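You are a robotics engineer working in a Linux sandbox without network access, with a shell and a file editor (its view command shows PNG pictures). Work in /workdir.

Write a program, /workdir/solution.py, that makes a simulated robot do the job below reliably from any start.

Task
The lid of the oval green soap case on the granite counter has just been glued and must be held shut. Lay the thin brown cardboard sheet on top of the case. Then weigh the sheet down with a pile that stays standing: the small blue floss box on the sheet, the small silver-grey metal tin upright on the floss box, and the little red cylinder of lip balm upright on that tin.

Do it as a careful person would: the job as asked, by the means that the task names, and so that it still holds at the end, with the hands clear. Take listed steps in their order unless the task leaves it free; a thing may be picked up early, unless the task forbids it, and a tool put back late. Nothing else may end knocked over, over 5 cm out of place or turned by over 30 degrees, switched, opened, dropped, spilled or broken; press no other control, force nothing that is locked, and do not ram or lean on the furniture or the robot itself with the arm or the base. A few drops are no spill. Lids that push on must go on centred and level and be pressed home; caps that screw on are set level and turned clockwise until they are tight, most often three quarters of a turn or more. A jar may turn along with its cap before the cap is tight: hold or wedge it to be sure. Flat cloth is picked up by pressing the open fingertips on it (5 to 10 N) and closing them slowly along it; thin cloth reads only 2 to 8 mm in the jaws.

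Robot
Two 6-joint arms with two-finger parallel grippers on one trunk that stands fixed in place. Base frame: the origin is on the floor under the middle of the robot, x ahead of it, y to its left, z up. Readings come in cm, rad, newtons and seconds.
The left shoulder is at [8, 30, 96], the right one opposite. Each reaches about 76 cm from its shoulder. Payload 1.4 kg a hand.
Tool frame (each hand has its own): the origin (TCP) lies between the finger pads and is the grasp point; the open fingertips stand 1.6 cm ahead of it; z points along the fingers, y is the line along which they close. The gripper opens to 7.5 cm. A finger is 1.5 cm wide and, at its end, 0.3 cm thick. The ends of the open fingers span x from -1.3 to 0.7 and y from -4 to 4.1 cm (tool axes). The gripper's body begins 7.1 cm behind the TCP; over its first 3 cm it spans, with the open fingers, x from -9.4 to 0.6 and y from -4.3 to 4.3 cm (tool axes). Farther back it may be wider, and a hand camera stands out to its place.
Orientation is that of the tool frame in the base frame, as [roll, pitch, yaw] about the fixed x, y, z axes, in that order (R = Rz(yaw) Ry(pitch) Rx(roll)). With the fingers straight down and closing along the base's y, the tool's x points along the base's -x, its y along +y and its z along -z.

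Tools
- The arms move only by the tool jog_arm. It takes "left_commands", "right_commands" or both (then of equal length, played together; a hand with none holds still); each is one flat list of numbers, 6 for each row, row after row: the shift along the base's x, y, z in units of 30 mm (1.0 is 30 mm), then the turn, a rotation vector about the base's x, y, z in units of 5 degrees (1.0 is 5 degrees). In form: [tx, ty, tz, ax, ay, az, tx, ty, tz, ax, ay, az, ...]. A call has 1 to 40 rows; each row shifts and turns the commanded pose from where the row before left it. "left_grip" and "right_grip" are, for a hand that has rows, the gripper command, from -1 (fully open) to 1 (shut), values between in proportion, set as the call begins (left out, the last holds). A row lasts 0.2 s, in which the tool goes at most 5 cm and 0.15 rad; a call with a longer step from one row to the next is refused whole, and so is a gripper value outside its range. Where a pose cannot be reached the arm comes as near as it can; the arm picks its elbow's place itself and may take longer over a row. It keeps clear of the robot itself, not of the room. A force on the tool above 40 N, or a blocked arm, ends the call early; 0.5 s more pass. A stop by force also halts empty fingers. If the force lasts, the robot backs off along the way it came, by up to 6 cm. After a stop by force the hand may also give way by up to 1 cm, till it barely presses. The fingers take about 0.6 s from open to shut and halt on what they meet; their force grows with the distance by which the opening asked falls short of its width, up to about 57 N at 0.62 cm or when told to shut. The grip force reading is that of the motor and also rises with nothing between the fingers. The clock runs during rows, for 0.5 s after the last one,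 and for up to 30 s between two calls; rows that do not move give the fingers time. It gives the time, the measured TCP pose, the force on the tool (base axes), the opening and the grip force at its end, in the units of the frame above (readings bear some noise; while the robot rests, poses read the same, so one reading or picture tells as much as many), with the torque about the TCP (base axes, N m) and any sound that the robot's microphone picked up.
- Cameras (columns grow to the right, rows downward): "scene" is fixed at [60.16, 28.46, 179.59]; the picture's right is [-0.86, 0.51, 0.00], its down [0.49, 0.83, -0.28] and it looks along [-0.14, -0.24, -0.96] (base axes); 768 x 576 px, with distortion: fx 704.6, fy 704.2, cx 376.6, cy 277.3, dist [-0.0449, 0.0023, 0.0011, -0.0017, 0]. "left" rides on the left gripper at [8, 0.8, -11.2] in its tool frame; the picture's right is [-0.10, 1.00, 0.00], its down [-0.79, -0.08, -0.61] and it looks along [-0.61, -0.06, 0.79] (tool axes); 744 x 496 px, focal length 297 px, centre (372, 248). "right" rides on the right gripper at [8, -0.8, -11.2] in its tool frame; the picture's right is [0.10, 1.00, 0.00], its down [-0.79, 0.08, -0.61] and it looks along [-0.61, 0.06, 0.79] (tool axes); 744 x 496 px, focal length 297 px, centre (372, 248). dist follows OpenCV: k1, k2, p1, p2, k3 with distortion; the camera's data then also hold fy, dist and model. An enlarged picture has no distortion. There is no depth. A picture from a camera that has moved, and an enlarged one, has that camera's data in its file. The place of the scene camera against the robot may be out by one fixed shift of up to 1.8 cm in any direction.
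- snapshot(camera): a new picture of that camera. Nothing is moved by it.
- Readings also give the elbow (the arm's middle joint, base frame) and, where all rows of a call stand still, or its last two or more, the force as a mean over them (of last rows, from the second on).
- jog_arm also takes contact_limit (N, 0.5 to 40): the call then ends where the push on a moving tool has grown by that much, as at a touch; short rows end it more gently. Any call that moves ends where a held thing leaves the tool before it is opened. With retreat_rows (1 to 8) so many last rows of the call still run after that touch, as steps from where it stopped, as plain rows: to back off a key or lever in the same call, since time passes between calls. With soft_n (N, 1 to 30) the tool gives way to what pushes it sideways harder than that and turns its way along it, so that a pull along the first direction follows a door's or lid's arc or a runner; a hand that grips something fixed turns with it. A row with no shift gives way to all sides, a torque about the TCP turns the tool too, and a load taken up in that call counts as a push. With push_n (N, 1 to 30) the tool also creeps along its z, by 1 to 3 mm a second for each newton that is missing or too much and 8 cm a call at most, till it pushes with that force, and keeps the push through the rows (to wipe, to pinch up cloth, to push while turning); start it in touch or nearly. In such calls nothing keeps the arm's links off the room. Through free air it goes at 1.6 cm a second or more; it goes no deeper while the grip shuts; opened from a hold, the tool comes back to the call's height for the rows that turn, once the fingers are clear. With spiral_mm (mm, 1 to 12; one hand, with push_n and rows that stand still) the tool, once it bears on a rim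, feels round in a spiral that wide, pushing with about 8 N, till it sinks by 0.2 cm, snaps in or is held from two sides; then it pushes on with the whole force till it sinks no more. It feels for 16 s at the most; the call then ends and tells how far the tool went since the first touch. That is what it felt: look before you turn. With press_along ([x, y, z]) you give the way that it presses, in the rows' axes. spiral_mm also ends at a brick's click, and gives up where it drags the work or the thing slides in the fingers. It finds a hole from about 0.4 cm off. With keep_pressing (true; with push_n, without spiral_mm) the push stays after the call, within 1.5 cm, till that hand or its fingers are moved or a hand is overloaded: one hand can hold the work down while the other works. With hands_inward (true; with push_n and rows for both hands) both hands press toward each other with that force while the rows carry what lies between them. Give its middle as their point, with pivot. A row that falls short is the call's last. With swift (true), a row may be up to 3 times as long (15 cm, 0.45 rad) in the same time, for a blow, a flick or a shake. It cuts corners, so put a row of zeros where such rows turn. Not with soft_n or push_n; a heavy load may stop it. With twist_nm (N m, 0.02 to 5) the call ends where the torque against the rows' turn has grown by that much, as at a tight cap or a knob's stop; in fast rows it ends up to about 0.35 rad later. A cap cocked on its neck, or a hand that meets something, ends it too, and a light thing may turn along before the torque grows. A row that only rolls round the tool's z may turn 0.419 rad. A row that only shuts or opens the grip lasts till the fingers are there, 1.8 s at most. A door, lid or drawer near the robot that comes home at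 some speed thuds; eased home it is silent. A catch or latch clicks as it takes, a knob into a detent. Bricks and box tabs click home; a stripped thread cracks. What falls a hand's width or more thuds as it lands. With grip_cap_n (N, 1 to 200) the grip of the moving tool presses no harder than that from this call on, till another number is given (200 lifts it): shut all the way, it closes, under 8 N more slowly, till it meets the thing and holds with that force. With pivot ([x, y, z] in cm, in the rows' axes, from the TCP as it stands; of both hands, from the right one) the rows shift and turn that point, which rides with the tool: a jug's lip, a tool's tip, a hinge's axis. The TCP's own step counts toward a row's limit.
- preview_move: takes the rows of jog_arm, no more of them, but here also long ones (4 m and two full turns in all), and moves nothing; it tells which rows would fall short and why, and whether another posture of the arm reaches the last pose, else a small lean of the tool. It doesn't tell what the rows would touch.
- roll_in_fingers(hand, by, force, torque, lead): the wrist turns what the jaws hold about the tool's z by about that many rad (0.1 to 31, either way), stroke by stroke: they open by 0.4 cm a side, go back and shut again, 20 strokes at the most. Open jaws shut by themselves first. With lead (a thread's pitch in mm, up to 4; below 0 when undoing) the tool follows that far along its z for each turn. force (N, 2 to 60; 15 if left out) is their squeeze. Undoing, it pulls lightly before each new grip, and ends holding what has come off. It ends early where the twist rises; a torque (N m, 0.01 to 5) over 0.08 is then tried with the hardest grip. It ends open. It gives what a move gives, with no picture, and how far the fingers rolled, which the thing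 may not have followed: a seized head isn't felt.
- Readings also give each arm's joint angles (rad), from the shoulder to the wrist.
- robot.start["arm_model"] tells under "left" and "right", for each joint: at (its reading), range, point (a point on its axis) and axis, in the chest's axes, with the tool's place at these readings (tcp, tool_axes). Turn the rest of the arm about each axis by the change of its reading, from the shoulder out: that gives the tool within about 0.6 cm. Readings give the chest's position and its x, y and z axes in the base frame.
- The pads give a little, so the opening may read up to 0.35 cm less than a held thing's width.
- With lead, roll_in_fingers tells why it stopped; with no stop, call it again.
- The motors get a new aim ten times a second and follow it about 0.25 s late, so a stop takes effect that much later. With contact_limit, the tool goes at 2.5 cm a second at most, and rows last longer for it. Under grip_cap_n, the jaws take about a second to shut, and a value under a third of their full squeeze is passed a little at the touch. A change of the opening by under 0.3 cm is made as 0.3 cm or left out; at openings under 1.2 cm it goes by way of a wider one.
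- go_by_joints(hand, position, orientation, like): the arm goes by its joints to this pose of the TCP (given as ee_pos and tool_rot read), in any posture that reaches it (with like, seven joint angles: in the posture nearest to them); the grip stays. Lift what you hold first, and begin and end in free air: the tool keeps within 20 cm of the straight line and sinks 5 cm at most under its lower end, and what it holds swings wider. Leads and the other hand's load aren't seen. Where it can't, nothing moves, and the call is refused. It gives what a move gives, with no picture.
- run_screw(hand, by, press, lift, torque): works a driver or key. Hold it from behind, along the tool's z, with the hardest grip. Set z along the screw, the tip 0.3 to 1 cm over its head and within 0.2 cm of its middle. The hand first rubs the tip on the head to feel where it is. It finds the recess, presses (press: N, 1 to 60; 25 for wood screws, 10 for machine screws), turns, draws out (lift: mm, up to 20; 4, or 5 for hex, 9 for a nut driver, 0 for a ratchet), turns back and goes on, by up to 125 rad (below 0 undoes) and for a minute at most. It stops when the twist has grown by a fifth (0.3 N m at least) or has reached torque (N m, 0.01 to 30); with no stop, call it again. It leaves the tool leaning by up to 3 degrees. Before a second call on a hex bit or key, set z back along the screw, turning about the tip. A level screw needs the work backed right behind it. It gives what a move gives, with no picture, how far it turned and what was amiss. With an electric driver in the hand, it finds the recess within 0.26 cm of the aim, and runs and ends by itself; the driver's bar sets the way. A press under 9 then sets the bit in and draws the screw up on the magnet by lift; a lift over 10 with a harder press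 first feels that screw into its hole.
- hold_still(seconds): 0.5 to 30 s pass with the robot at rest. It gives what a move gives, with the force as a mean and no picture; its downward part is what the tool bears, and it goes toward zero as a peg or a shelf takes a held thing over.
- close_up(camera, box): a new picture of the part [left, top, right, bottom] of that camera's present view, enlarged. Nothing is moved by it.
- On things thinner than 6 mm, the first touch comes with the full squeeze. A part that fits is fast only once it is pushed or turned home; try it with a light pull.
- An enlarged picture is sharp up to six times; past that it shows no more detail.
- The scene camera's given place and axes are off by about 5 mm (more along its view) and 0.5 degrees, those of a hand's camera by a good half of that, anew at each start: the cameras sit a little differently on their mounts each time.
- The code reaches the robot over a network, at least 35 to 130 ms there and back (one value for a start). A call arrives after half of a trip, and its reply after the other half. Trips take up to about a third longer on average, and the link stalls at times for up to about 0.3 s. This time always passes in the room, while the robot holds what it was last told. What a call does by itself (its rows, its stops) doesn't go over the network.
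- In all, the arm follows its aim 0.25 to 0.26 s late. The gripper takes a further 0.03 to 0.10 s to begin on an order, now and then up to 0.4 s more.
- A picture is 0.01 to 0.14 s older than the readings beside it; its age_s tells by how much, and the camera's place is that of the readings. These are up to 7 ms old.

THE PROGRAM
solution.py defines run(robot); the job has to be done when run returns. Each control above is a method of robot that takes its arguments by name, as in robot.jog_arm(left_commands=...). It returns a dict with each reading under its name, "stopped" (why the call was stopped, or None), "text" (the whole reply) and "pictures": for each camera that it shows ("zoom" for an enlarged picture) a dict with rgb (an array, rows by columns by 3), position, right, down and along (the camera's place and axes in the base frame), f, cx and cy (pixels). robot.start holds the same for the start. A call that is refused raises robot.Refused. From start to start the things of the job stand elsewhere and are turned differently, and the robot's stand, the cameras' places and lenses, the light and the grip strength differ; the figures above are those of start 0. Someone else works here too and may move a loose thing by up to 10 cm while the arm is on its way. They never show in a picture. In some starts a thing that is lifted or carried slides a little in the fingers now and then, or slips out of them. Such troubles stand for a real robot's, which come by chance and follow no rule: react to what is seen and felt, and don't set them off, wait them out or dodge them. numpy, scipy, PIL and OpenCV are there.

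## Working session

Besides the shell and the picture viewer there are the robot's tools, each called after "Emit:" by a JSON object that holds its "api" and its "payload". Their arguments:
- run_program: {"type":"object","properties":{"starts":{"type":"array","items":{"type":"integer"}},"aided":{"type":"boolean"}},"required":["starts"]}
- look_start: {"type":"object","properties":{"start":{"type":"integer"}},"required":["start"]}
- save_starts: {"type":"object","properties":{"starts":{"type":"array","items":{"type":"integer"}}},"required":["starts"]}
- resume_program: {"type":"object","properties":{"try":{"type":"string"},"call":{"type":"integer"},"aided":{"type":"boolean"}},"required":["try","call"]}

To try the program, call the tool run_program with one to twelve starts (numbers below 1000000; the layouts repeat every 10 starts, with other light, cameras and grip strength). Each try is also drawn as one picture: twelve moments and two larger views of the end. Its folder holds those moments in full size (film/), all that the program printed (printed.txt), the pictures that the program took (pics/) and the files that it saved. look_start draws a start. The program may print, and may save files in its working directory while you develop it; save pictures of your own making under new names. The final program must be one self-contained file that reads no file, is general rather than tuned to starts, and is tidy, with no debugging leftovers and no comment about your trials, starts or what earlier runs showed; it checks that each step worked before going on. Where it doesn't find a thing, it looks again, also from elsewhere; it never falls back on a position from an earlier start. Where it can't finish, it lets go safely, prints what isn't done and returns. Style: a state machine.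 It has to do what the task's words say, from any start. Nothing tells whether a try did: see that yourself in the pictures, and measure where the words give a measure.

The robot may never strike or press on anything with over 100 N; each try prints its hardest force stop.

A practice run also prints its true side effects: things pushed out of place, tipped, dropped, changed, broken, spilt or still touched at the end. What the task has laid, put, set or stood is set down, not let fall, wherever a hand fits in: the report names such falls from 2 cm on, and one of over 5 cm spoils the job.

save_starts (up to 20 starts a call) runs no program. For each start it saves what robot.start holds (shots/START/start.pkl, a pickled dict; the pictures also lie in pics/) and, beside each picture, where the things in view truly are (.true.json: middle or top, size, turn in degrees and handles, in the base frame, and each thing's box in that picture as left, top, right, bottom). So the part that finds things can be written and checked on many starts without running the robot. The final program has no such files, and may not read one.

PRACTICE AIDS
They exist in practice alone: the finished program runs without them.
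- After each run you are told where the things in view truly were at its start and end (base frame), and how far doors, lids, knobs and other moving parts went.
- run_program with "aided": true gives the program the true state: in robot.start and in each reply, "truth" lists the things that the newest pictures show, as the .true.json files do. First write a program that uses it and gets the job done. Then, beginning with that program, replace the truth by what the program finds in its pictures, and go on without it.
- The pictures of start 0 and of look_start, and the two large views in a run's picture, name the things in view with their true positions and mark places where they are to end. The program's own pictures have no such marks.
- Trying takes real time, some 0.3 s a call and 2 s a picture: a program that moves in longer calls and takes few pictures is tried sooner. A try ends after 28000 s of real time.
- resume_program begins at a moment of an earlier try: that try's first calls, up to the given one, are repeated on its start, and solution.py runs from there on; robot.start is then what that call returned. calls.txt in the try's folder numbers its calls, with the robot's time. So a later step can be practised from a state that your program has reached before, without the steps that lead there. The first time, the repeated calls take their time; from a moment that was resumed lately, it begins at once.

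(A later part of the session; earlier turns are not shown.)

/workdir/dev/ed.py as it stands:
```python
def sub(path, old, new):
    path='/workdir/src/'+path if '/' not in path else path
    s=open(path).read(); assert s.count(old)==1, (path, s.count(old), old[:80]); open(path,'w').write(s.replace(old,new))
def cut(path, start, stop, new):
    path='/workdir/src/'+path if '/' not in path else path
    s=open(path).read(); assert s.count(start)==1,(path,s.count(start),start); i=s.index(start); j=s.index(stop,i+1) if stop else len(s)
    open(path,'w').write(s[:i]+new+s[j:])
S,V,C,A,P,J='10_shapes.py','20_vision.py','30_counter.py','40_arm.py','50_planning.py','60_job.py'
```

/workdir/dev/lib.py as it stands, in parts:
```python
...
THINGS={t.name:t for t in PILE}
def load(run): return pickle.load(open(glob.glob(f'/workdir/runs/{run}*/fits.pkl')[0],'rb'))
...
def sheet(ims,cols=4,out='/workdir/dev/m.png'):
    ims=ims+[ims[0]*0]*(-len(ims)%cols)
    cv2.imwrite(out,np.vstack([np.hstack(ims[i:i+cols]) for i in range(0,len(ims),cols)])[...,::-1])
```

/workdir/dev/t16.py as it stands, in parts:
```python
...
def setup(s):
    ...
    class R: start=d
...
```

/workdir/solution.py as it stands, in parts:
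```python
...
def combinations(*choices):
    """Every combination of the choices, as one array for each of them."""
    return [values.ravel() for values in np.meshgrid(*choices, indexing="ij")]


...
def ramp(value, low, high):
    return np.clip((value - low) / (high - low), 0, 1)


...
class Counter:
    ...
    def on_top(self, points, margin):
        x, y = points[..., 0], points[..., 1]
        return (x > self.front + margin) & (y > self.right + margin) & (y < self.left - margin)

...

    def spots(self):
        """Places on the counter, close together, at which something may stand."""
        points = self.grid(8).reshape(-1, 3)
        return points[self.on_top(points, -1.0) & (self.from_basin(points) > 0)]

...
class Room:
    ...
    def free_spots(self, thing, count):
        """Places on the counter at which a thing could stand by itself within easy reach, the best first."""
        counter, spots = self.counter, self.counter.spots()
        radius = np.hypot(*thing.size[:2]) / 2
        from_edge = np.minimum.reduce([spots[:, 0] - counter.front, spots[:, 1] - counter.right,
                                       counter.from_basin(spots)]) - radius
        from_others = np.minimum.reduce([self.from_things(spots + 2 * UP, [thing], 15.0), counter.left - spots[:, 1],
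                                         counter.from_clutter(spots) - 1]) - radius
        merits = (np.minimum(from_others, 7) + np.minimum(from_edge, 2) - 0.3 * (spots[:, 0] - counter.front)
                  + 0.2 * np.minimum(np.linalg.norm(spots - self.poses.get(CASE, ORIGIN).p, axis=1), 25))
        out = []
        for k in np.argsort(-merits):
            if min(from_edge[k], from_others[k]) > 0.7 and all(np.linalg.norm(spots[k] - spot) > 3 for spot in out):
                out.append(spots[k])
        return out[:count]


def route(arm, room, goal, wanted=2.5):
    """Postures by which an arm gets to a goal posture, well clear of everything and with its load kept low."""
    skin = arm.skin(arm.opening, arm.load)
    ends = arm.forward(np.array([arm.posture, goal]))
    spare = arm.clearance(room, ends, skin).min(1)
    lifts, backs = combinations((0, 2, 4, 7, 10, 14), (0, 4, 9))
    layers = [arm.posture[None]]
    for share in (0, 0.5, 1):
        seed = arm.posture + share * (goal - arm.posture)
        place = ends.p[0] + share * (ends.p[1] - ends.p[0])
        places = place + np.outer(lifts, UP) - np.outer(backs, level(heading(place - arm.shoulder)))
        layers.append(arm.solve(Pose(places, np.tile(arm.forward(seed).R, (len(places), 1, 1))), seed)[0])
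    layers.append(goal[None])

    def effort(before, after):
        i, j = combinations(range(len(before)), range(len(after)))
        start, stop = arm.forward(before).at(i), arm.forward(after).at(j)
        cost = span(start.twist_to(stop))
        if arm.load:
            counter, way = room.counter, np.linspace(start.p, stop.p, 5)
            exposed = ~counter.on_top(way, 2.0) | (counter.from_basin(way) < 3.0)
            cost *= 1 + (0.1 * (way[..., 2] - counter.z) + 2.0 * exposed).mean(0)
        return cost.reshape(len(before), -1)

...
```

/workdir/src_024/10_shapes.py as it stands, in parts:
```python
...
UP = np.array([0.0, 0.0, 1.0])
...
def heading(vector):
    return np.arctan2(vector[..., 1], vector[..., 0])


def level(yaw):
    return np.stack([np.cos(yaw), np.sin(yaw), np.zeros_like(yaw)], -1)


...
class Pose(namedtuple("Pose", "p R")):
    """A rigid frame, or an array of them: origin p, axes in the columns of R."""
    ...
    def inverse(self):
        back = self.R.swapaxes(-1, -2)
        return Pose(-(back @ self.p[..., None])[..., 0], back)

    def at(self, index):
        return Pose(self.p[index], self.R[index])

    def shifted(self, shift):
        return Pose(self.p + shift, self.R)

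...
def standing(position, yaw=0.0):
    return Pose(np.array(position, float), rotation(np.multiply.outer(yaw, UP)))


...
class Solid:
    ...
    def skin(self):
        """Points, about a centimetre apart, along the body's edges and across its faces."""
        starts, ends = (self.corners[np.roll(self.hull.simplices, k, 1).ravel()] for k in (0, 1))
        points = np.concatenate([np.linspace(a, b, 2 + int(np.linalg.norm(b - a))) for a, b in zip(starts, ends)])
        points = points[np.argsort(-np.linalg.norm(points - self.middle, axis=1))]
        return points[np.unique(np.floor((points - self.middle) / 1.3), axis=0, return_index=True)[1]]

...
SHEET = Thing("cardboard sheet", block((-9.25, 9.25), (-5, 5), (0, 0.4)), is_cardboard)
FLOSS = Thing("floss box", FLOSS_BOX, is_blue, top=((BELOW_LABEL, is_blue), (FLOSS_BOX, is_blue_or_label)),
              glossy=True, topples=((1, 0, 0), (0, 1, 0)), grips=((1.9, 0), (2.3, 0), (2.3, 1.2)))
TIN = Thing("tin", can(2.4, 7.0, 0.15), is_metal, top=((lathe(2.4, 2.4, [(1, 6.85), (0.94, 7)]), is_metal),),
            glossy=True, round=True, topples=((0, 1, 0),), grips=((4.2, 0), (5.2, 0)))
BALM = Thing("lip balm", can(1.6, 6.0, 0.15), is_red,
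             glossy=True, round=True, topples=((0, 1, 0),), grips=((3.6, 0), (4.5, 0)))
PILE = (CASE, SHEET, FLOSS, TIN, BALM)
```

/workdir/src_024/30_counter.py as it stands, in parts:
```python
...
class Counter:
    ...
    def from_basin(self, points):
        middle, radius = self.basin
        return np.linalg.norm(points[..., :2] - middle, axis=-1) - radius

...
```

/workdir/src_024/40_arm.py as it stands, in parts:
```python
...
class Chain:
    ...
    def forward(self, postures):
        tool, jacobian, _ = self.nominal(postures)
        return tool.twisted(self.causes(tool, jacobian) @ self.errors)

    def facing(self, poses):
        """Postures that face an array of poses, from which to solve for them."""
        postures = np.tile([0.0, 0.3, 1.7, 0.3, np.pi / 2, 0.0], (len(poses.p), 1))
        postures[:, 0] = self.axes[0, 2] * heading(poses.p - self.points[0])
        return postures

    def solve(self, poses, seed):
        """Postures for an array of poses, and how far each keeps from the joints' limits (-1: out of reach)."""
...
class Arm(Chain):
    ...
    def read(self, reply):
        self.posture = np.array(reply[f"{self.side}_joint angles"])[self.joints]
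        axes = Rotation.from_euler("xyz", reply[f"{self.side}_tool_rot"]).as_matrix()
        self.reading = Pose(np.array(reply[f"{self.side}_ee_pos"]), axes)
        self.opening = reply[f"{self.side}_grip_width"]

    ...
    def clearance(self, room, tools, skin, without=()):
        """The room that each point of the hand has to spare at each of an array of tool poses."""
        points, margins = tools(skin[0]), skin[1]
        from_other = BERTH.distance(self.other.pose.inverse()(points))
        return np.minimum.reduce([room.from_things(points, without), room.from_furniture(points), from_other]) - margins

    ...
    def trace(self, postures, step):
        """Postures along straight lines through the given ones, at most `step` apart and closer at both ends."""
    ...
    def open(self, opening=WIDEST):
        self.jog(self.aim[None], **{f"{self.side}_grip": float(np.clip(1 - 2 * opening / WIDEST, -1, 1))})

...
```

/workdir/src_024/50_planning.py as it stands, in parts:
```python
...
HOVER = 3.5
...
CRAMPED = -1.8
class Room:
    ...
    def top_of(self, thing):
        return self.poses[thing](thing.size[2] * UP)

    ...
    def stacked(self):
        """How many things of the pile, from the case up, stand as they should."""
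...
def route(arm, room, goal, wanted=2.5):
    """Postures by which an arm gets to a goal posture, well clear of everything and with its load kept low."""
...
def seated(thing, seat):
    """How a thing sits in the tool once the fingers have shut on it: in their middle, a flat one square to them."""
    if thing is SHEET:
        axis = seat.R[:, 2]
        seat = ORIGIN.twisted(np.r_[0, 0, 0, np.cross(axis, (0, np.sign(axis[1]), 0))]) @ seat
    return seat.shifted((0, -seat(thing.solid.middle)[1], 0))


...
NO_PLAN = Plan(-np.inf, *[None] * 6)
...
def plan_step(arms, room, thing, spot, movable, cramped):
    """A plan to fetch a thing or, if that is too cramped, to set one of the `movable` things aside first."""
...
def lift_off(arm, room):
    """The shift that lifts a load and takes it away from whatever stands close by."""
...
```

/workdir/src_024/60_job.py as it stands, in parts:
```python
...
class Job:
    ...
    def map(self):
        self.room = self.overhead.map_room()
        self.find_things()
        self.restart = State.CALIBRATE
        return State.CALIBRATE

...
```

```bash
cd /workdir && cat > dev/t47.py <<'E'
exec(open('/workdir/dev/t16.py').read())
# cache the planned carries of the ten layouts
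import os
for s in map(int,sys.argv[1:]):
    arms,room,S=setup(s); out=[]
    while room.stacked()<5:
        k=room.stacked(); spot=room.top_of(PILE[k-1])
        p=plan_step(arms,room,PILE[k],spot,PILE[max(2,k):],CRAMPED if k>1 else -np.inf); th=p.thing
        if p is NO_PLAN: break
        seat=seated(th,p.pick.inverse()@room.poses[th]); del room.poses[th]
        out.append(dict(arm=p.arm.side,thing=th.name,pick=tuple(p.pick),seat=tuple(seat),goal=tuple(p.goal),poses={t.name:tuple(q) for t,q in room.poses.items()}))
        room.poses[th]=standing(p.spot,heading(p.goal.R[:,0]))
    pickle.dump(out,open(f'/workdir/dev/carry{s}.pkl','wb')); print(s,len(out),flush=True)
E
cat > dev/t48.py <<'E'
exec(open('/workdir/dev/t16.py').read())
# exposure of the planned carries: way of the load's middle within 2.5 cm of (or beyond) the basin's rim or the counter's edge
tot={}; ims=[]
for s in range(10):
    arms,room,S=setup(s); C=room.counter; im=np.full((330,300,3),255,np.uint8); px=lambda p:(int((C.right+55-p[1])*5.4),int(300-(p[0]-C.front)*8))
    cv2.line(im,px((C.front,C.right)),px((C.front,C.right+55)),(0,0,0)); cv2.polylines(im,[np.array([px(C.basin[0]+C.basin[1]*level(a)[:2]) for a in np.linspace(0,6.3,60)])],1,(0,0,0))
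    for c in pickle.load(open(f'/workdir/dev/carry{s}.pkl','rb')):
        a=arms[c['arm']=='right']; th=THINGS[c['thing']]; pick,seat,goal=(Pose(*c[k]) for k in('pick','seat','goal'))
        room.poses={THINGS[n]:Pose(*q) for n,q in c['poses'].items()}; sol=lambda t:a.solve(t.at(None),a.facing(t.at(None)))[0][0]
        a.posture=sol(pick); a.reading=a.forward(a.posture); a.load=(th,seat); a.opening=th.size[2 if th is SHEET else 0]; first=a.posture
        a.posture=sol(pick.shifted(lift_off(a,room))); a.reading=a.forward(a.posture); t0=time.time()
        r=route(a,room,sol((goal@seat.inverse()).shifted(HOVER*UP))); dt=time.time()-t0
        tools=a.forward(a.trace(np.r_[[first],r],.5)); P=(tools@seat)(th.solid.middle); low=(tools@seat)(th.solid.corners)[...,2].min(1)-C.z
        m=np.minimum.reduce([P[:,0]-C.front,P[:,1]-C.right,C.from_basin(P)]); clear=a.clearance(room,tools,a.skin(a.opening,a.load)).min(1)
        tot.setdefault(th.name,[]).append((len(P)*.5,(m<2.5).sum()*.5,(m<1).sum()*.5,low.mean(),low.max(),np.median(clear),clear[len(P)//5:-len(P)//5].min(),dt))
        if th is not SHEET: cv2.polylines(im,[np.array([px(p) for p in P])],0,{FLOSS:(0,0,255),TIN:(90,90,90),BALM:(255,0,0)}[th],2)
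        a.load=None; a.posture=a.rest; a.reading=a.forward(a.rest)
    ims.append(im)
print('way, <2.5, <1, mean low, max low, median clear, min mid clear, time')
for n,v in tot.items(): print(n,len(v),np.mean(v,0),'worst clear',np.min(v,0)[6].round(1))
sheet(ims,5)
E
(OMP_NUM_THREADS=1 python3 dev/t47.py 0 1 2 3 4 & OMP_NUM_THREADS=1 python3 dev/t47.py 5 6 7 8 9; wait) | tr '\n' ';'; python3 dev/t48.py
```

```text
5 4;0 4;6 5;1 5;7 5;2 5;8 4;3 4;4 4;9 5;way, <2.5, <1, mean low, max low, median clear, min mid clear, time
cardboard sheet 10 [43.4  5.5  2.5  5.9  8.6  3.5  1.9  0.3] worst clear 1.2
floss box 11 [52.2  4.   0.3  8.6 11.5  3.8  2.6  0.4] worst clear 1.8
tin 14 [39.7  1.8  0.   7.8 10.6  3.3  2.6  0.2] worst clear 1.9
lip balm 10 [36.   0.   0.  11.  18.   3.9  2.8  0.1] worst clear 2.4
```

View /workdir/dev/m.png

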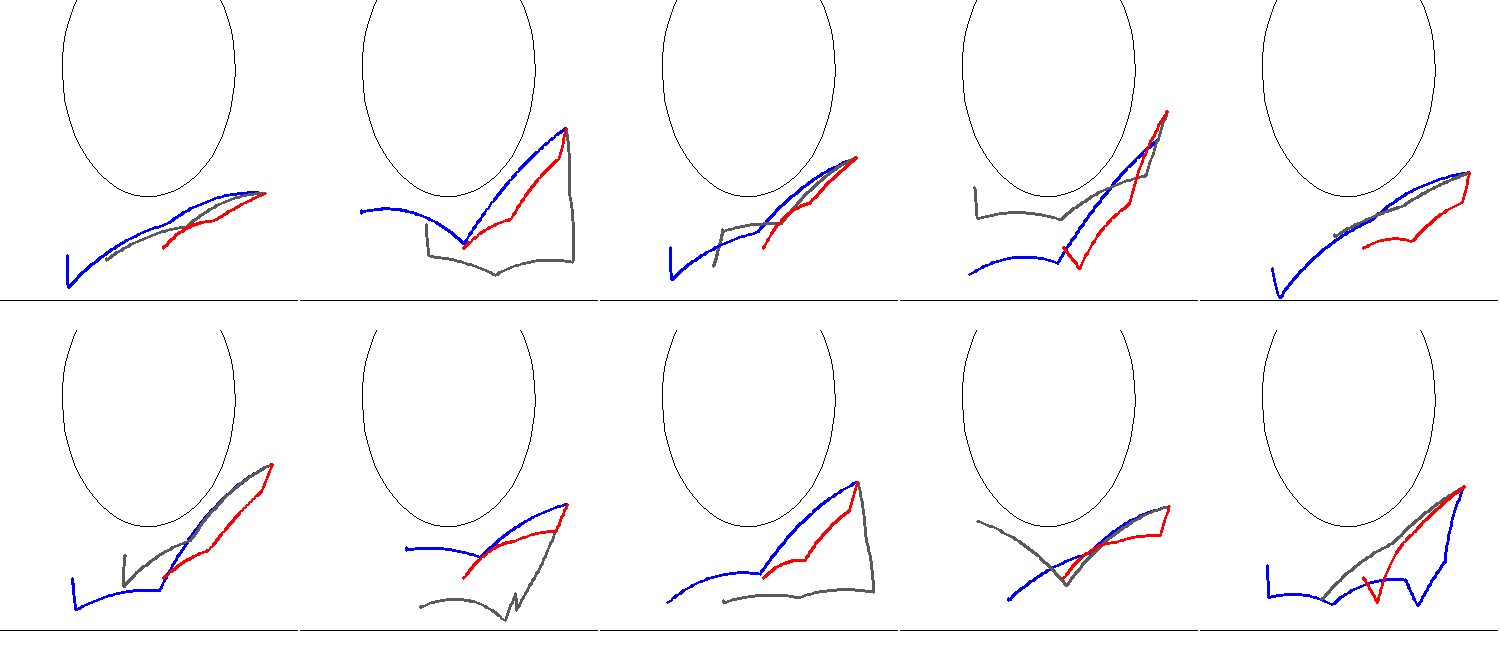

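```bash
cd /workdir && python3 - <<'E'
exec(open('dev/ed.py').read())
sub('/workdir/dev/t48.py',"(m<2.5).sum()*.5,(m<1).sum()*.5,","(m<4.5).sum()*.5,(m<2.5).sum()*.5,.5*ramp(m,2+.5*low,1).sum(),")
sub('/workdir/dev/t48.py',"<2.5, <1,","<4.5, <2.5, risk,")
sub('/workdir/dev/t48.py',"np.min(v,0)[6]","np.min(v,0)[7]")
E
python3 dev/t48.py; python3 - <<'E'
exec(open('/workdir/dev/ed.py').read())
sub(P,'''            counter, way = room.counter, np.linspace(start.p, stop.p, 5)
            exposed = ~counter.on_top(way, 2.0) | (counter.from_basin(way) < 3.0)
            cost *= 1 + (0.1 * (way[..., 2] - counter.z) + 2.0 * exposed).mean(0)
''','''            way = arm.forward(np.linspace(before[i], after[j], 7).reshape(-1, 6)).p.reshape(7, -1, 3)
            exposed = ramp(room.counter.from_brink(way), 6.5, 1.0)
            cost *= 1 + (0.15 * (way[..., 2] - room.counter.z) + 6.0 * exposed).mean(0)
''')
sub(P,"combinations((0, 2, 4, 7, 10, 14), (0, 4, 9))","combinations((0, 2, 4, 7, 10, 14), (0, 2, 4, 6.5, 9) if arm.load else (0, 4, 9))")
sub(P,'''        from_edge = np.minimum.reduce([spots[:, 0] - counter.front, spots[:, 1] - counter.right,
                                       counter.from_basin(spots)]) - radius
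''','''        from_edge = counter.from_brink(spots) - radius
''')
sub(C,'''    def spots(self):
''','''    def from_brink(self, points):
        """How far points are from where a thing would fall off the counter or into the basin."""
        return np.minimum.reduce([points[..., 0] - self.front, points[..., 1] - self.right, self.from_basin(points)])

    def spots(self):
''')
E
python3 dev/t48.py
```

```text
way, <4.5, <2.5, risk, mean low, max low, median clear, min mid clear, time
cardboard sheet 10 [43.4 17.6  5.5  7.5  5.9  8.6  3.5  1.9  0.3] worst clear 1.2
floss box 11 [52.2 26.   4.  18.   8.6 11.5  3.8  2.6  0.4] worst clear 1.8
tin 14 [39.7 19.2  1.8 11.8  7.8 10.6  3.3  2.6  0.2] worst clear 1.9
lip balm 10 [36.   2.2  0.   9.2 11.  18.   3.9  2.8  0.1] worst clear 2.4
way, <4.5, <2.5, risk, mean low, max low, median clear, min mid clear, time
cardboard sheet 10 [42.9 15.3  3.9  5.4  6.   8.9  3.5  1.8  0.5] worst clear 1.2
floss box 11 [53.6  8.   0.3  8.9  8.6 12.   3.5  2.4  0.6] worst clear 1.9
tin 14 [40.4  9.5  2.   6.2  7.6 10.1  3.3  2.5  0.3] worst clear 2.0
lip balm 10 [36.6  0.   0.   5.6 11.1 18.2  4.   2.8  0.2] worst clear 2.4
```

View /workdir/dev/m.png

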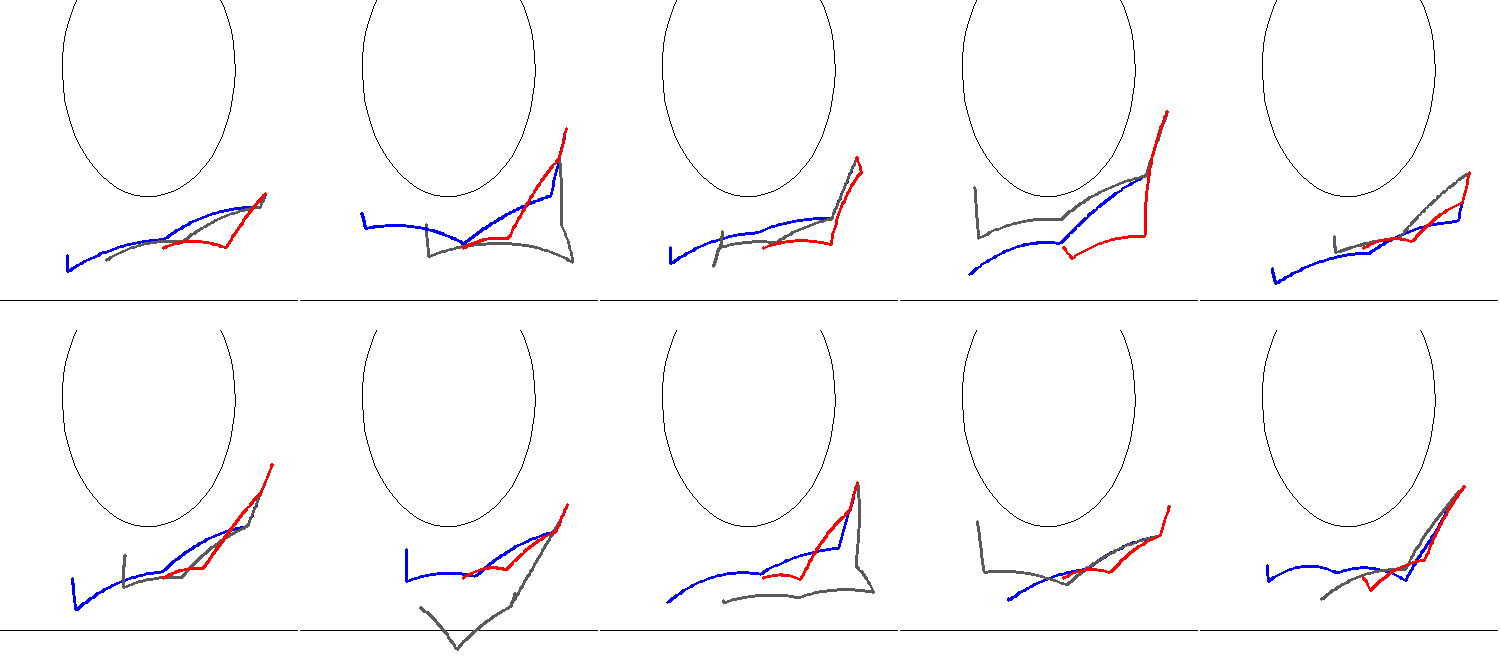

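```bash
cd /workdir && diff -r src src_024; md5sum solution.py; wc -l src/*; cat dev/t48.py
```

```text
diff -r src/30_counter.py src_024/30_counter.py
99,102d98
<     def from_brink(self, points):
<         """How far points are from where a thing would fall off the counter or into the basin."""
<         return np.minimum.reduce([points[..., 0] - self.front, points[..., 1] - self.right, self.from_basin(points)])
< 
diff -r src/50_planning.py src_024/50_planning.py
88c88,89
<         from_edge = counter.from_brink(spots) - radius
---
>         from_edge = np.minimum.reduce([spots[:, 0] - counter.front, spots[:, 1] - counter.right,
>                                        counter.from_basin(spots)]) - radius
105c106
<     lifts, backs = combinations((0, 2, 4, 7, 10, 14), (0, 2, 4, 6.5, 9) if arm.load else (0, 4, 9))
---
>     lifts, backs = combinations((0, 2, 4, 7, 10, 14), (0, 4, 9))
119,121c120,122
<             way = arm.forward(np.linspace(before[i], after[j], 7).reshape(-1, 6)).p.reshape(7, -1, 3)
<             exposed = ramp(room.counter.from_brink(way), 6.5, 1.0)
<             cost *= 1 + (0.15 * (way[..., 2] - room.counter.z) + 6.0 * exposed).mean(0)
---
>             counter, way = room.counter, np.linspace(start.p, stop.p, 5)
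>             exposed = ~counter.on_top(way, 2.0) | (counter.from_basin(way) < 3.0)
>             cost *= 1 + (0.1 * (way[..., 2] - counter.z) + 2.0 * exposed).mean(0)
3eeaa6b1a998f0e1f88fc1c17c4baa16  solution.py
  243 src/10_shapes.py
  313 src/20_vision.py
  169 src/30_counter.py
  296 src/40_arm.py
  371 src/50_planning.py
  513 src/60_job.py
 1905 total
exec(open('/workdir/dev/t16.py').read())
# exposure of the planned carries: way of the load's middle within 2.5 cm of (or beyond) the basin's rim or the counter's edge
tot={}; ims=[]
for s in range(10):
    arms,room,S=setup(s); C=room.counter; im=np.full((330,300,3),255,np.uint8); px=lambda p:(int((C.right+55-p[1])*5.4),int(300-(p[0]-C.front)*8))
    cv2.line(im,px((C.front,C.right)),px((C.front,C.right+55)),(0,0,0)); cv2.polylines(im,[np.array([px(C.basin[0]+C.basin[1]*level(a)[:2]) for a in np.linspace(0,6.3,60)])],1,(0,0,0))
    for c in pickle.load(open(f'/workdir/dev/carry{s}.pkl','rb')):
        a=arms[c['arm']=='right']; th=THINGS[c['thing']]; pick,seat,goal=(Pose(*c[k]) for k in('pick','seat','goal'))
        room.poses={THINGS[n]:Pose(*q) for n,q in c['poses'].items()}; sol=lambda t:a.solve(t.at(None),a.facing(t.at(None)))[0][0]
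        a.posture=sol(pick); a.reading=a.forward(a.posture); a.load=(th,seat); a.opening=th.size[2 if th is SHEET else 0]; first=a.posture
        a.posture=sol(pick.shifted(lift_off(a,room))); a.reading=a.forward(a.posture); t0=time.time()
        r=route(a,room,sol((goal@seat.inverse()).shifted(HOVER*UP))); dt=time.time()-t0
        tools=a.forward(a.trace(np.r_[[first],r],.5)); P=(tools@seat)(th.solid.middle); low=(tools@seat)(th.solid.corners)[...,2].min(1)-C.z
        m=np.minimum.reduce([P[:,0]-C.front,P[:,1]-C.right,C.from_basin(P)]); clear=a.clearance(room,tools,a.skin(a.opening,a.load)).min(1)
        tot.setdefault(th.name,[]).append((len(P)*.5,(m<4.5).sum()*.5,(m<2.5).sum()*.5,.5*ramp(m,2+.5*low,1).sum(),low.mean(),low.max(),np.median(clear),clear[len(P)//5:-len(P)//5].min(),dt))
        if th is not SHEET: cv2.polylines(im,[np.array([px(p) for p in P])],0,{FLOSS:(0,0,255),TIN:(90,90,90),BALM:(255,0,0)}[th],2)
        a.load=None; a.posture=a.rest; a.reading=a.forward(a.rest)
    ims.append(im)
print('way, <4.5, <2.5, risk, mean low, max low, median clear, min mid clear, time')
for n,v in tot.items(): print(n,len(v),np.mean(v,0),'worst clear',np.min(v,0)[7].round(1))
sheet(ims,5)
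```

```bash
cd /workdir && cat src/50_planning.py
```

```text
# ---------------------------------------------------------------- planning

STANDOFF = 7.0
HOVER = 3.5
JUT = 2.8
CRAMPED = -1.8


class Room:
    """The counter, the robot's base, and the poses of the things that rest on the counter or on the pile."""

    PLINTH = block((-8, 17), (-42, 42), (78, 85.5))
    CLUTTER_HEIGHT = 20.0

    def __init__(self, counter):
        self.counter, self.base, self.poses = counter, np.zeros(3), {}

    def solids(self, without=()):
        return [(thing.solid, pose) for thing, pose in self.poses.items() if thing not in without]

    def from_things(self, points, without=(), far=6.0):
        out = np.full(points.shape[:-1], far)
        for solid, pose in self.solids(without):
            near = np.linalg.norm(points - pose(solid.middle), axis=-1) < solid.radius + far
            out[near] = np.minimum(out[near], solid.distance(pose.inverse()(points[near])))
        return out

    def from_furniture(self, points):
        counter = self.counter
        wall = counter.left - points[..., 1]
        clutter = np.maximum(counter.from_clutter(points), points[..., 2] - counter.z - self.CLUTTER_HEIGHT)
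        slab = counter.slab.distance(counter.corner.inverse()(points))
        return np.minimum.reduce([wall, clutter, slab, self.PLINTH.distance(points - self.base)])

    def having(self, thing, pose):
        """The room as it would be with a thing at another pose, or without it."""
        other = copy.copy(self)
        other.poses = {key: value for key, value in {**self.poses, thing: pose}.items() if value is not None}
        return other

    def top_of(self, thing):
        return self.poses[thing](thing.size[2] * UP)

    def bears(self, support):
        """Whether something rests on a thing."""
        feet = np.array([np.r_[pose(thing.solid.middle)[:2], pose(thing.solid.corners)[:, 2].min() - 0.2]
                         for thing, pose in self.poses.items()])
        return np.any(support.solid.distance(self.poses[support].inverse()(feet)) < 0.1 * (feet[:, 2] > self.counter.z))

    def flattened(self, pose):
        return standing(np.r_[pose.p[:2], self.counter.z], heading(pose.R[:, 0]))

    def leaning(self, pose):
        """The pose of a sheet that lies at about `pose` with a part of it on the case."""
        flat = self.flattened(pose)
        props = (flat.inverse() @ self.poses[CASE])(CASE.solid.corners)
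        props = props[np.all(np.abs(props[:, :2]) < SHEET.size[:2] / 2, axis=1)]
        planes = Solid(np.r_[props, SHEET.solid.corners * [1, 1, 0], [-UP]]).planes
        plane = max(planes[planes[:, 2] > 0.1], key=lambda plane: plane[3] / plane[2])
        return flat @ Pose(-plane[3] / plane[2] * UP, rotation(np.cross(UP, plane[:3])))

    def stacked(self):
        """How many things of the pile, from the case up, stand as they should."""
        for count, (support, thing) in enumerate(zip(PILE, PILE[1:]), 1):
            if support not in self.poses or thing not in self.poses or self.poses[thing].tilt > 0.1:
                return count
            offset = self.poses[thing].p - self.top_of(support)
            if np.hypot(*offset[:2]) > min(1.6, support.size[0] / 4) or abs(offset[2]) > 0.5:
                return count
        return len(PILE)

    def spots(self, thing):
        """Places, close together, at which a thing may have come to rest: on the counter or on another thing."""
        spots = [self.counter.spots()]
        for support, pose in self.poses.items():
            if pose.tilt < 0.1:
                xs, ys = combinations(*(np.arange(1.3 - half, half - 1.2, 0.6) for half in support.size[:2] / 2))
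                spots.append(pose(np.c_[xs, ys, np.full(len(xs), support.size[2])]))
        spots = np.concatenate(spots)
        if thing in self.counter.identified:
            spots = spots[self.counter.from_clutter(spots) >= 0.2 + 0.4 * min(thing.size)]
        return spots[self.from_things(spots + 0.25 * UP) > 0]

    def free_spots(self, thing, count):
        """Places on the counter at which a thing could stand by itself within easy reach, the best first."""
        counter, spots = self.counter, self.counter.spots()
        radius = np.hypot(*thing.size[:2]) / 2
        from_edge = counter.from_brink(spots) - radius
        from_others = np.minimum.reduce([self.from_things(spots + 2 * UP, [thing], 15.0), counter.left - spots[:, 1],
                                         counter.from_clutter(spots) - 1]) - radius
        merits = (np.minimum(from_others, 7) + np.minimum(from_edge, 2) - 0.3 * (spots[:, 0] - counter.front)
                  + 0.2 * np.minimum(np.linalg.norm(spots - self.poses.get(CASE, ORIGIN).p, axis=1), 25))
        out = []
        for k in np.argsort(-merits):
            if min(from_edge[k], from_others[k]) > 0.7 and all(np.linalg.norm(spots[k] - spot) > 3 for spot in out):
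                out.append(spots[k])
        return out[:count]


def route(arm, room, goal, wanted=2.5):
    """Postures by which an arm gets to a goal posture, well clear of everything and with its load kept low."""
    skin = arm.skin(arm.opening, arm.load)
    ends = arm.forward(np.array([arm.posture, goal]))
    spare = arm.clearance(room, ends, skin).min(1)
    lifts, backs = combinations((0, 2, 4, 7, 10, 14), (0, 2, 4, 6.5, 9) if arm.load else (0, 4, 9))
    layers = [arm.posture[None]]
    for share in (0, 0.5, 1):
        seed = arm.posture + share * (goal - arm.posture)
        place = ends.p[0] + share * (ends.p[1] - ends.p[0])
        places = place + np.outer(lifts, UP) - np.outer(backs, level(heading(place - arm.shoulder)))
        layers.append(arm.solve(Pose(places, np.tile(arm.forward(seed).R, (len(places), 1, 1))), seed)[0])
    layers.append(goal[None])

    def effort(before, after):
        i, j = combinations(range(len(before)), range(len(after)))
        start, stop = arm.forward(before).at(i), arm.forward(after).at(j)
        cost = span(start.twist_to(stop))
        if arm.load:
            way = arm.forward(np.linspace(before[i], after[j], 7).reshape(-1, 6)).p.reshape(7, -1, 3)
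            exposed = ramp(room.counter.from_brink(way), 6.5, 1.0)
            cost *= 1 + (0.15 * (way[..., 2] - room.counter.z) + 6.0 * exposed).mean(0)
        return cost.reshape(len(before), -1)

    @cache
    def risk(layer, i, j):
        before, after = layers[layer][i], layers[layer + 1][j]
        length = span(arm.forward(before).twist_to(arm.forward(after)))
        tools = arm.forward(np.linspace(before, after, 2 + int(length / 1.5)))
        away = np.linalg.norm(tools.p[:, None] - ends.p, axis=-1)
        clear = arm.clearance(room, tools, skin).min(1)
        if np.any(clear < np.minimum(0, (spare - 0.1 + 0.1 * away).min(1))):
            return np.inf
        return 15 * length * np.maximum(np.minimum(wanted, (spare + 0.4 * away).min(1)) - clear, 0).mean()

    efforts = [effort(before, after) for before, after in zip(layers, layers[1:])]
    totals = efforts[0][0, :, None, None] + efforts[1][:, :, None] + efforts[2] + efforts[3][:, 0]
    best, chosen = np.inf, None
    for flat in np.argsort(totals, axis=None):
        cost, nodes = totals.flat[flat], (0, *np.unravel_index(flat, totals.shape), 0)
        if cost > best - 2:
            break
        for layer in (0, 3, 1, 2):
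            cost += risk(layer, nodes[layer], nodes[layer + 1]) if cost < best else 0
        if cost < best:
            best, chosen = cost, nodes
    if chosen is None:
        raise Trouble(f"the {arm.side} arm has no clear way")
    return np.array([layer[k] for layer, k in zip(layers, chosen)])


def backed(tools, share=1.0):
    return tools.shifted(-share * STANDOFF * tools.R[..., 2])


def opening_for(thing, pose=ORIGIN):
    """How far to open the fingers round a thing; one that lies on its side leaves them less room."""
    return 5.0 if thing is SHEET else min(WIDEST, max(thing.size[:2]) + (1.2 if pose.tilt > 1 else 2.4))


def holds(thing, toppled):
    """Tool poses in a thing's frame by which to hold it, in arrays that come to the same once it is held."""
    if thing is SHEET:
        half_x, half_y, half_z = thing.size / 2
        edges = [((x, -half_y, half_z), 90 * DEG) for x in (-7.5, -5, 0, 5, 7.5)] + [((-half_x, 0, half_z), 0.0)]
        ends, backs = combinations((0, np.pi), (0.0, 0.3, 0.6))
        for (place, inward), skew, roll in product(edges, (-20, -10, 0, 10, 20), (-90, 90)):
            tools = aimed(place - np.outer(backs, level(inward)), inward + skew * DEG + 0 * ends, 90 * DEG, roll * DEG)
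            yield standing((0, 0, 0), ends) @ tools
    else:
        yaws = np.arange(0, 360, 10 if thing.round else 90) * DEG
        grips, pitches, ends = thing.grips, range(20, 86, 5), [ORIGIN]
        if toppled:
            grips = product((thing.grips[0][0], thing.grips[-1][0]), (max(0.3, 2.3 - thing.size[0] / 2), 1.0))
            pitches, ends = (50, 60, 70, 80, 90, 100, 115, 130, 145), [ORIGIN, thing.flip]
        for (height, back), pitch, end in product(grips, pitches, ends):
            yield end @ aimed(height * UP - back * level(yaws), yaws, pitch * DEG)


def seated(thing, seat):
    """How a thing sits in the tool once the fingers have shut on it: in their middle, a flat one square to them."""
    if thing is SHEET:
        axis = seat.R[:, 2]
        seat = ORIGIN.twisted(np.r_[0, 0, 0, np.cross(axis, (0, np.sign(axis[1]), 0))]) @ seat
    return seat.shifted((0, -seat(thing.solid.middle)[1], 0))


def leaned(poses, yaws, lean, rise):
    """Poses tipped down toward `yaws` and raised."""
    return poses.twisted(np.c_[np.outer(rise, UP), np.cross(UP, level(yaws)) * lean[:, None]])


def rate(arm, room, thing, tools, opening):
    """How well an arm can come to each tool pose, work the fingers there and leave; minus infinity: not at all."""
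    merits = np.full(len(tools.p), -np.inf)
    skin = arm.skin(opening)
    tips = skin[0][:, 2] > -0.5
    ahead = tools.R[..., 2] + tools.R[..., 0] * tools.R[:, 2, 2:]
    askew = 1 - np.cos(heading(tools.p - arm.shoulder) - heading(ahead))
    live = np.nonzero(askew < 1.2)[0]
    clear = np.full((len(live), len(tips)), np.inf)
    for share in (0, 1, 0.6, 0.3):
        clear = np.minimum(clear, arm.clearance(room, backed(tools.at(live), share), skin, [thing]))
        free = (clear.min(1) > -0.4) & (clear[:, tips].min(1) > -0.1)
        live, clear = live[free], clear[free]
        if not len(live):
            return merits
    tools = tools.at(live)
    postures, slack = arm.solve(tools, arm.facing(tools))
    for other in (backed(tools), tools.shifted(2 * UP)):
        slack = np.minimum(slack, arm.solve(other, postures)[1] + 0.05)
    strain = (0.5 * np.exp(-clear[:, tips].min(1) / 0.4) + np.exp(-clear[:, ~tips].min(1) / 0.7)
              + 4 * np.maximum(-clear.min(1), 0) + np.exp(-np.abs(slack) / 0.2) + 0.3 * askew[live]
              + arm.misgivings(tools))
    merits[live] = np.where(slack > 0.02, -strain, -np.inf)
    return merits


def best_pick(arm, room, thing, group):
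    """Merit and tool pose of the best way to take up a thing by one of a group of holds, and how it will sit."""
    k, lean = combinations(range(len(group.p)), np.array([3, 6, 9, 12, 15] if thing is SHEET else [0]) * DEG)
    tools = room.poses[thing] @ group.at(k)
    tools = leaned(tools, heading(tools.R[..., 2]), lean, np.minimum(10 * lean, 0.9))
    beyond = np.maximum(np.abs(group.p[k]) - thing.solid.corners.max(0), 0).sum(1)
    merits = rate(arm, room, thing, tools, opening_for(thing, room.poses[thing]))
    merits -= 4 * lean + (lean > 13 * DEG) + beyond
    best = merits.argmax()
    return merits[best], tools.at(best), seated(thing, group.at(k[best]).inverse())


def best_place(arm, room, thing, spot, seat, rest):
    """Merit and pose of the best way for a thing, which sits in the tool at `seat`, to touch down on a spot.

    A thing that is to rest on its side is best laid across the line from the shoulder, to be taken up again.
    """
    if thing is SHEET:
        swings, leans, edge, price = 50, (3, 6, 9, 12), 3.5 if spot[2] > room.counter.z + 1 else 7.0, 4
    elif rest.tilt > 1:
        swings, leans, edge, price = 90, (0,), 0.0, 0
    else:
        swings, leans, edge, price = 50, (0, -5, 5, -10, 10), thing.size[0] / 2, 8
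    swing, lean = combinations(np.arange(-swings, swings + 1, 10) * DEG, np.array(leans) * DEG)
    bearing = heading(spot - arm.shoulder)
    goals = standing(spot, bearing + swing - heading((rest @ seat.inverse()).R[:, 2]))
    goals = leaned(goals, bearing + swing, lean, edge * np.abs(np.sin(lean))) @ rest
    merits = rate(arm, room, thing, goals @ seat.inverse(), opening_for(thing, rest)) - price * np.abs(lean)
    merits -= 2 * (rest.tilt > 1) * np.abs(goals.R[..., 2] @ level(bearing))
    merits[room.from_things(goals(thing.solid.skin) + 0.5 * UP, [thing]).min(1) < 0] = -np.inf
    return merits.max(), goals.at(merits.argmax())


# A thing is taken with the tool at `pick`, sits in it at `seat`, and touches down on its `spot` in the pose `goal`.
Plan = namedtuple("Plan", "merit arm thing pick seat goal spot")
NO_PLAN = Plan(-np.inf, *[None] * 6)


def picks(arms, room, thing):
    """Plans, as yet without a goal, to take up a thing: the best first."""
    plans = []
    for arm, group in product(arms, list(holds(thing, room.poses[thing].tilt > 1))):
        merit, pick, seat = best_pick(arm, room, thing, group)
        if thing is not SHEET:
            hold = seat.inverse()
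            merit -= 0.6 * abs(130 * DEG - hold.tilt) + 0.2 * np.hypot(*hold.p[:2]) + hold.p[2] / thing.size[2] - 0.6
        plans.append(Plan(merit, arm, thing, pick, seat, None, None))
    return sorted(plans, key=lambda plan: -plan.merit)


def plan_move(plans, room, spot, rest=ORIGIN):
    """The best of the plans to take up a thing, carried on till it rests on a spot."""
    best = NO_PLAN
    for plan in plans:
        if plan.merit > best.merit:
            merit, goal = best_place(plan.arm, room, plan.thing, spot, plan.seat, rest)
            if plan.merit + merit > best.merit:
                best = plan._replace(merit=plan.merit + merit, goal=goal, spot=spot)
    return best


def best_drag(arm, room, goal):
    """A plan, without a spot, to set the fingertips on the sheet and draw it over the counter into the pose `goal`."""
    pose = room.poses[SHEET]
    xs, ys, swings, pitches = combinations((-5, 0, 5), (-2.5, 0, 2.5), np.arange(-40, 41, 20), (25, 40))
    touches = pose(np.c_[xs, ys, np.full(len(xs), SHEET.size[2])])
    tools = aimed(touches, heading(touches - arm.shoulder) + swings * DEG, pitches * DEG)
    tools = tools.shifted(1.2 * UP - BLADE[0, 2] * tools.R[..., 2])
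    seats = tools.inverse() @ room.flattened(pose)
    tips = np.array([(0, side * opening_for(SHEET) / 2, BLADE[0, 2]) for side in (1, -1)])
    on_sheet = np.all(np.abs(seats.inverse()(tips)[..., :2]) < SHEET.size[:2] / 2 - 1, axis=(1, 2))
    on_counter = room.counter.on_top((goal @ seats.inverse())(tips), 1.2).all(1)
    merits = (sum(rate(arm, room, SHEET, ends, opening_for(SHEET)) for ends in (tools, goal @ seats.inverse()))
              - 0.1 * np.hypot(xs, ys) - 0.5 * (touches[:, 2] - room.counter.z))
    merits[~(on_sheet & on_counter)] = -np.inf
    best = merits.argmax()
    return Plan(merits[best], arm, SHEET, tools.at(best), seats.at(best), goal, None)


def plan_drag(arms, room, spot):
    """A plan to make the sheet jut out over the counter's front edge, from where a hand can bring it to a spot."""
    flat, goals = room.flattened(room.poses[SHEET]), []
    turns = round(heading(flat.R[:, 0]) / (90 * DEG))
    for aside in (0, -2, 2, -4.5, 4.5, -8, 8):
        place = room.counter.front + SHEET.size[turns % 2] / 2 - JUT, flat.p[1] + aside, room.counter.z
        goal = standing(place, turns * 90 * DEG)
        way = flat.twisted(np.outer(np.linspace(0, 1, 12), flat.twist_to(goal)))
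        clear = room.from_things(way(SHEET.solid.skin) + UP, [SHEET]).min(1)
        if clear.min() > min(clear[0], 0) - 0.4 and clear[-1] > 0 and place[1] > room.counter.right + 6:
            goals.append((np.minimum(clear, 1.5).mean() + min(clear[-1], 1.5) - 0.2 * abs(aside), goal))
    for _, goal in sorted(goals, key=lambda pair: -pair[0])[:3]:
        drag = max((best_drag(arm, room, goal) for arm in arms), key=lambda plan: plan.merit)
        after = room.having(SHEET, goal)
        merit = 0.3 * drag.merit + plan_move(picks(arms, after, SHEET), after, spot).merit - 0.5
        if merit > -np.inf:
            return drag._replace(merit=merit)
    return NO_PLAN


def plan_fetch(arms, room, thing, spot):
    """The best plan to bring a thing to a spot or, for a sheet that is hard to get hold of, to drag it first."""
    plans = [plan_move(picks(arms, room, thing), room, spot)]
    if thing is SHEET and plans[0].merit < -3.5:
        plans.append(plan_drag(arms, room, spot))
    return max(plans, key=lambda plan: plan.merit)


def plan_step(arms, room, thing, spot, movable, cramped):
    """A plan to fetch a thing or, if that is too cramped, to set one of the `movable` things aside first."""
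    chosen = NO_PLAN if room.bears(thing) else plan_fetch(arms, room, thing, spot)
    best = chosen.merit
    for mover in movable if best <= cramped else ():
        without = room if mover is thing else room.having(mover, None)
        if room.bears(mover) or without.bears(thing):
            continue
        if mover is thing or plan_fetch(arms, without, thing, spot).merit > best + 0.6:
            plans, pose = picks(arms, room, mover), room.poses[mover]
            rests = [ORIGIN, mover.resting(pose.R)] if pose.tilt > 1 else [ORIGIN]
            for rest, aside in product(rests, room.free_spots(mover, 8)):
                first = plan_move(plans, room, aside, rest)
                if 0.5 * first.merit - 0.6 > best:
                    second = plan_fetch(arms, room.having(mover, first.goal), thing, spot)
                    if 0.5 * first.merit + second.merit - 0.4 > best:
                        best, chosen = 0.5 * first.merit + second.merit - 0.4, first
    return chosen


def plan_landing(plan, room):
    """A plan renewed for the load as it sits: upright on its spot, else aside, if need be on its side."""
    arm, (thing, seat) = plan.arm, plan.arm.load
    spots = [plan.spot] + room.free_spots(thing, 8)
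    lying = thing.resting((plan.goal if plan.goal.tilt > 1 else arm.pose @ seat).R)
    best = NO_PLAN
    for rest, (rank, spot) in product((ORIGIN, lying), enumerate(spots)):
        price = 0.2 * rank + 5 * (spot[2] < plan.spot[2] - 1) + 6 * (rest is lying)
        if -price > best.merit and (rest is ORIGIN or spot[2] < room.counter.z + 1):
            merit, goal = best_place(arm, room, thing, spot, seat, rest)
            if merit - price > best.merit:
                best = plan._replace(merit=merit - price, seat=seat, goal=goal, spot=spot)
    if best is NO_PLAN:
        raise Trouble(f"there is no place for the {thing.name}")
    return best


def lift_off(arm, room):
    """The shift that lifts a load and takes it away from whatever stands close by."""
    points, margins = arm.skin(arm.opening, arm.load)
    shifts = np.r_[[(0, 0, 0)], 1.5 * level(np.arange(8) * 45 * DEG)] + 2 * UP
    way = arm.pose(points) + np.multiply.outer((0.3, 0.6, 1.0), shifts)[:, :, None]
    clear = np.minimum(room.from_things(way) - margins, 1.0).min(-1).sum(0)
    crowded = (room.from_furniture(way[-1]) - margins).min(-1) < 0
    return shifts[np.argmax(clear - 5 * crowded - 0.2 * np.linalg.norm(shifts, axis=1))]
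```

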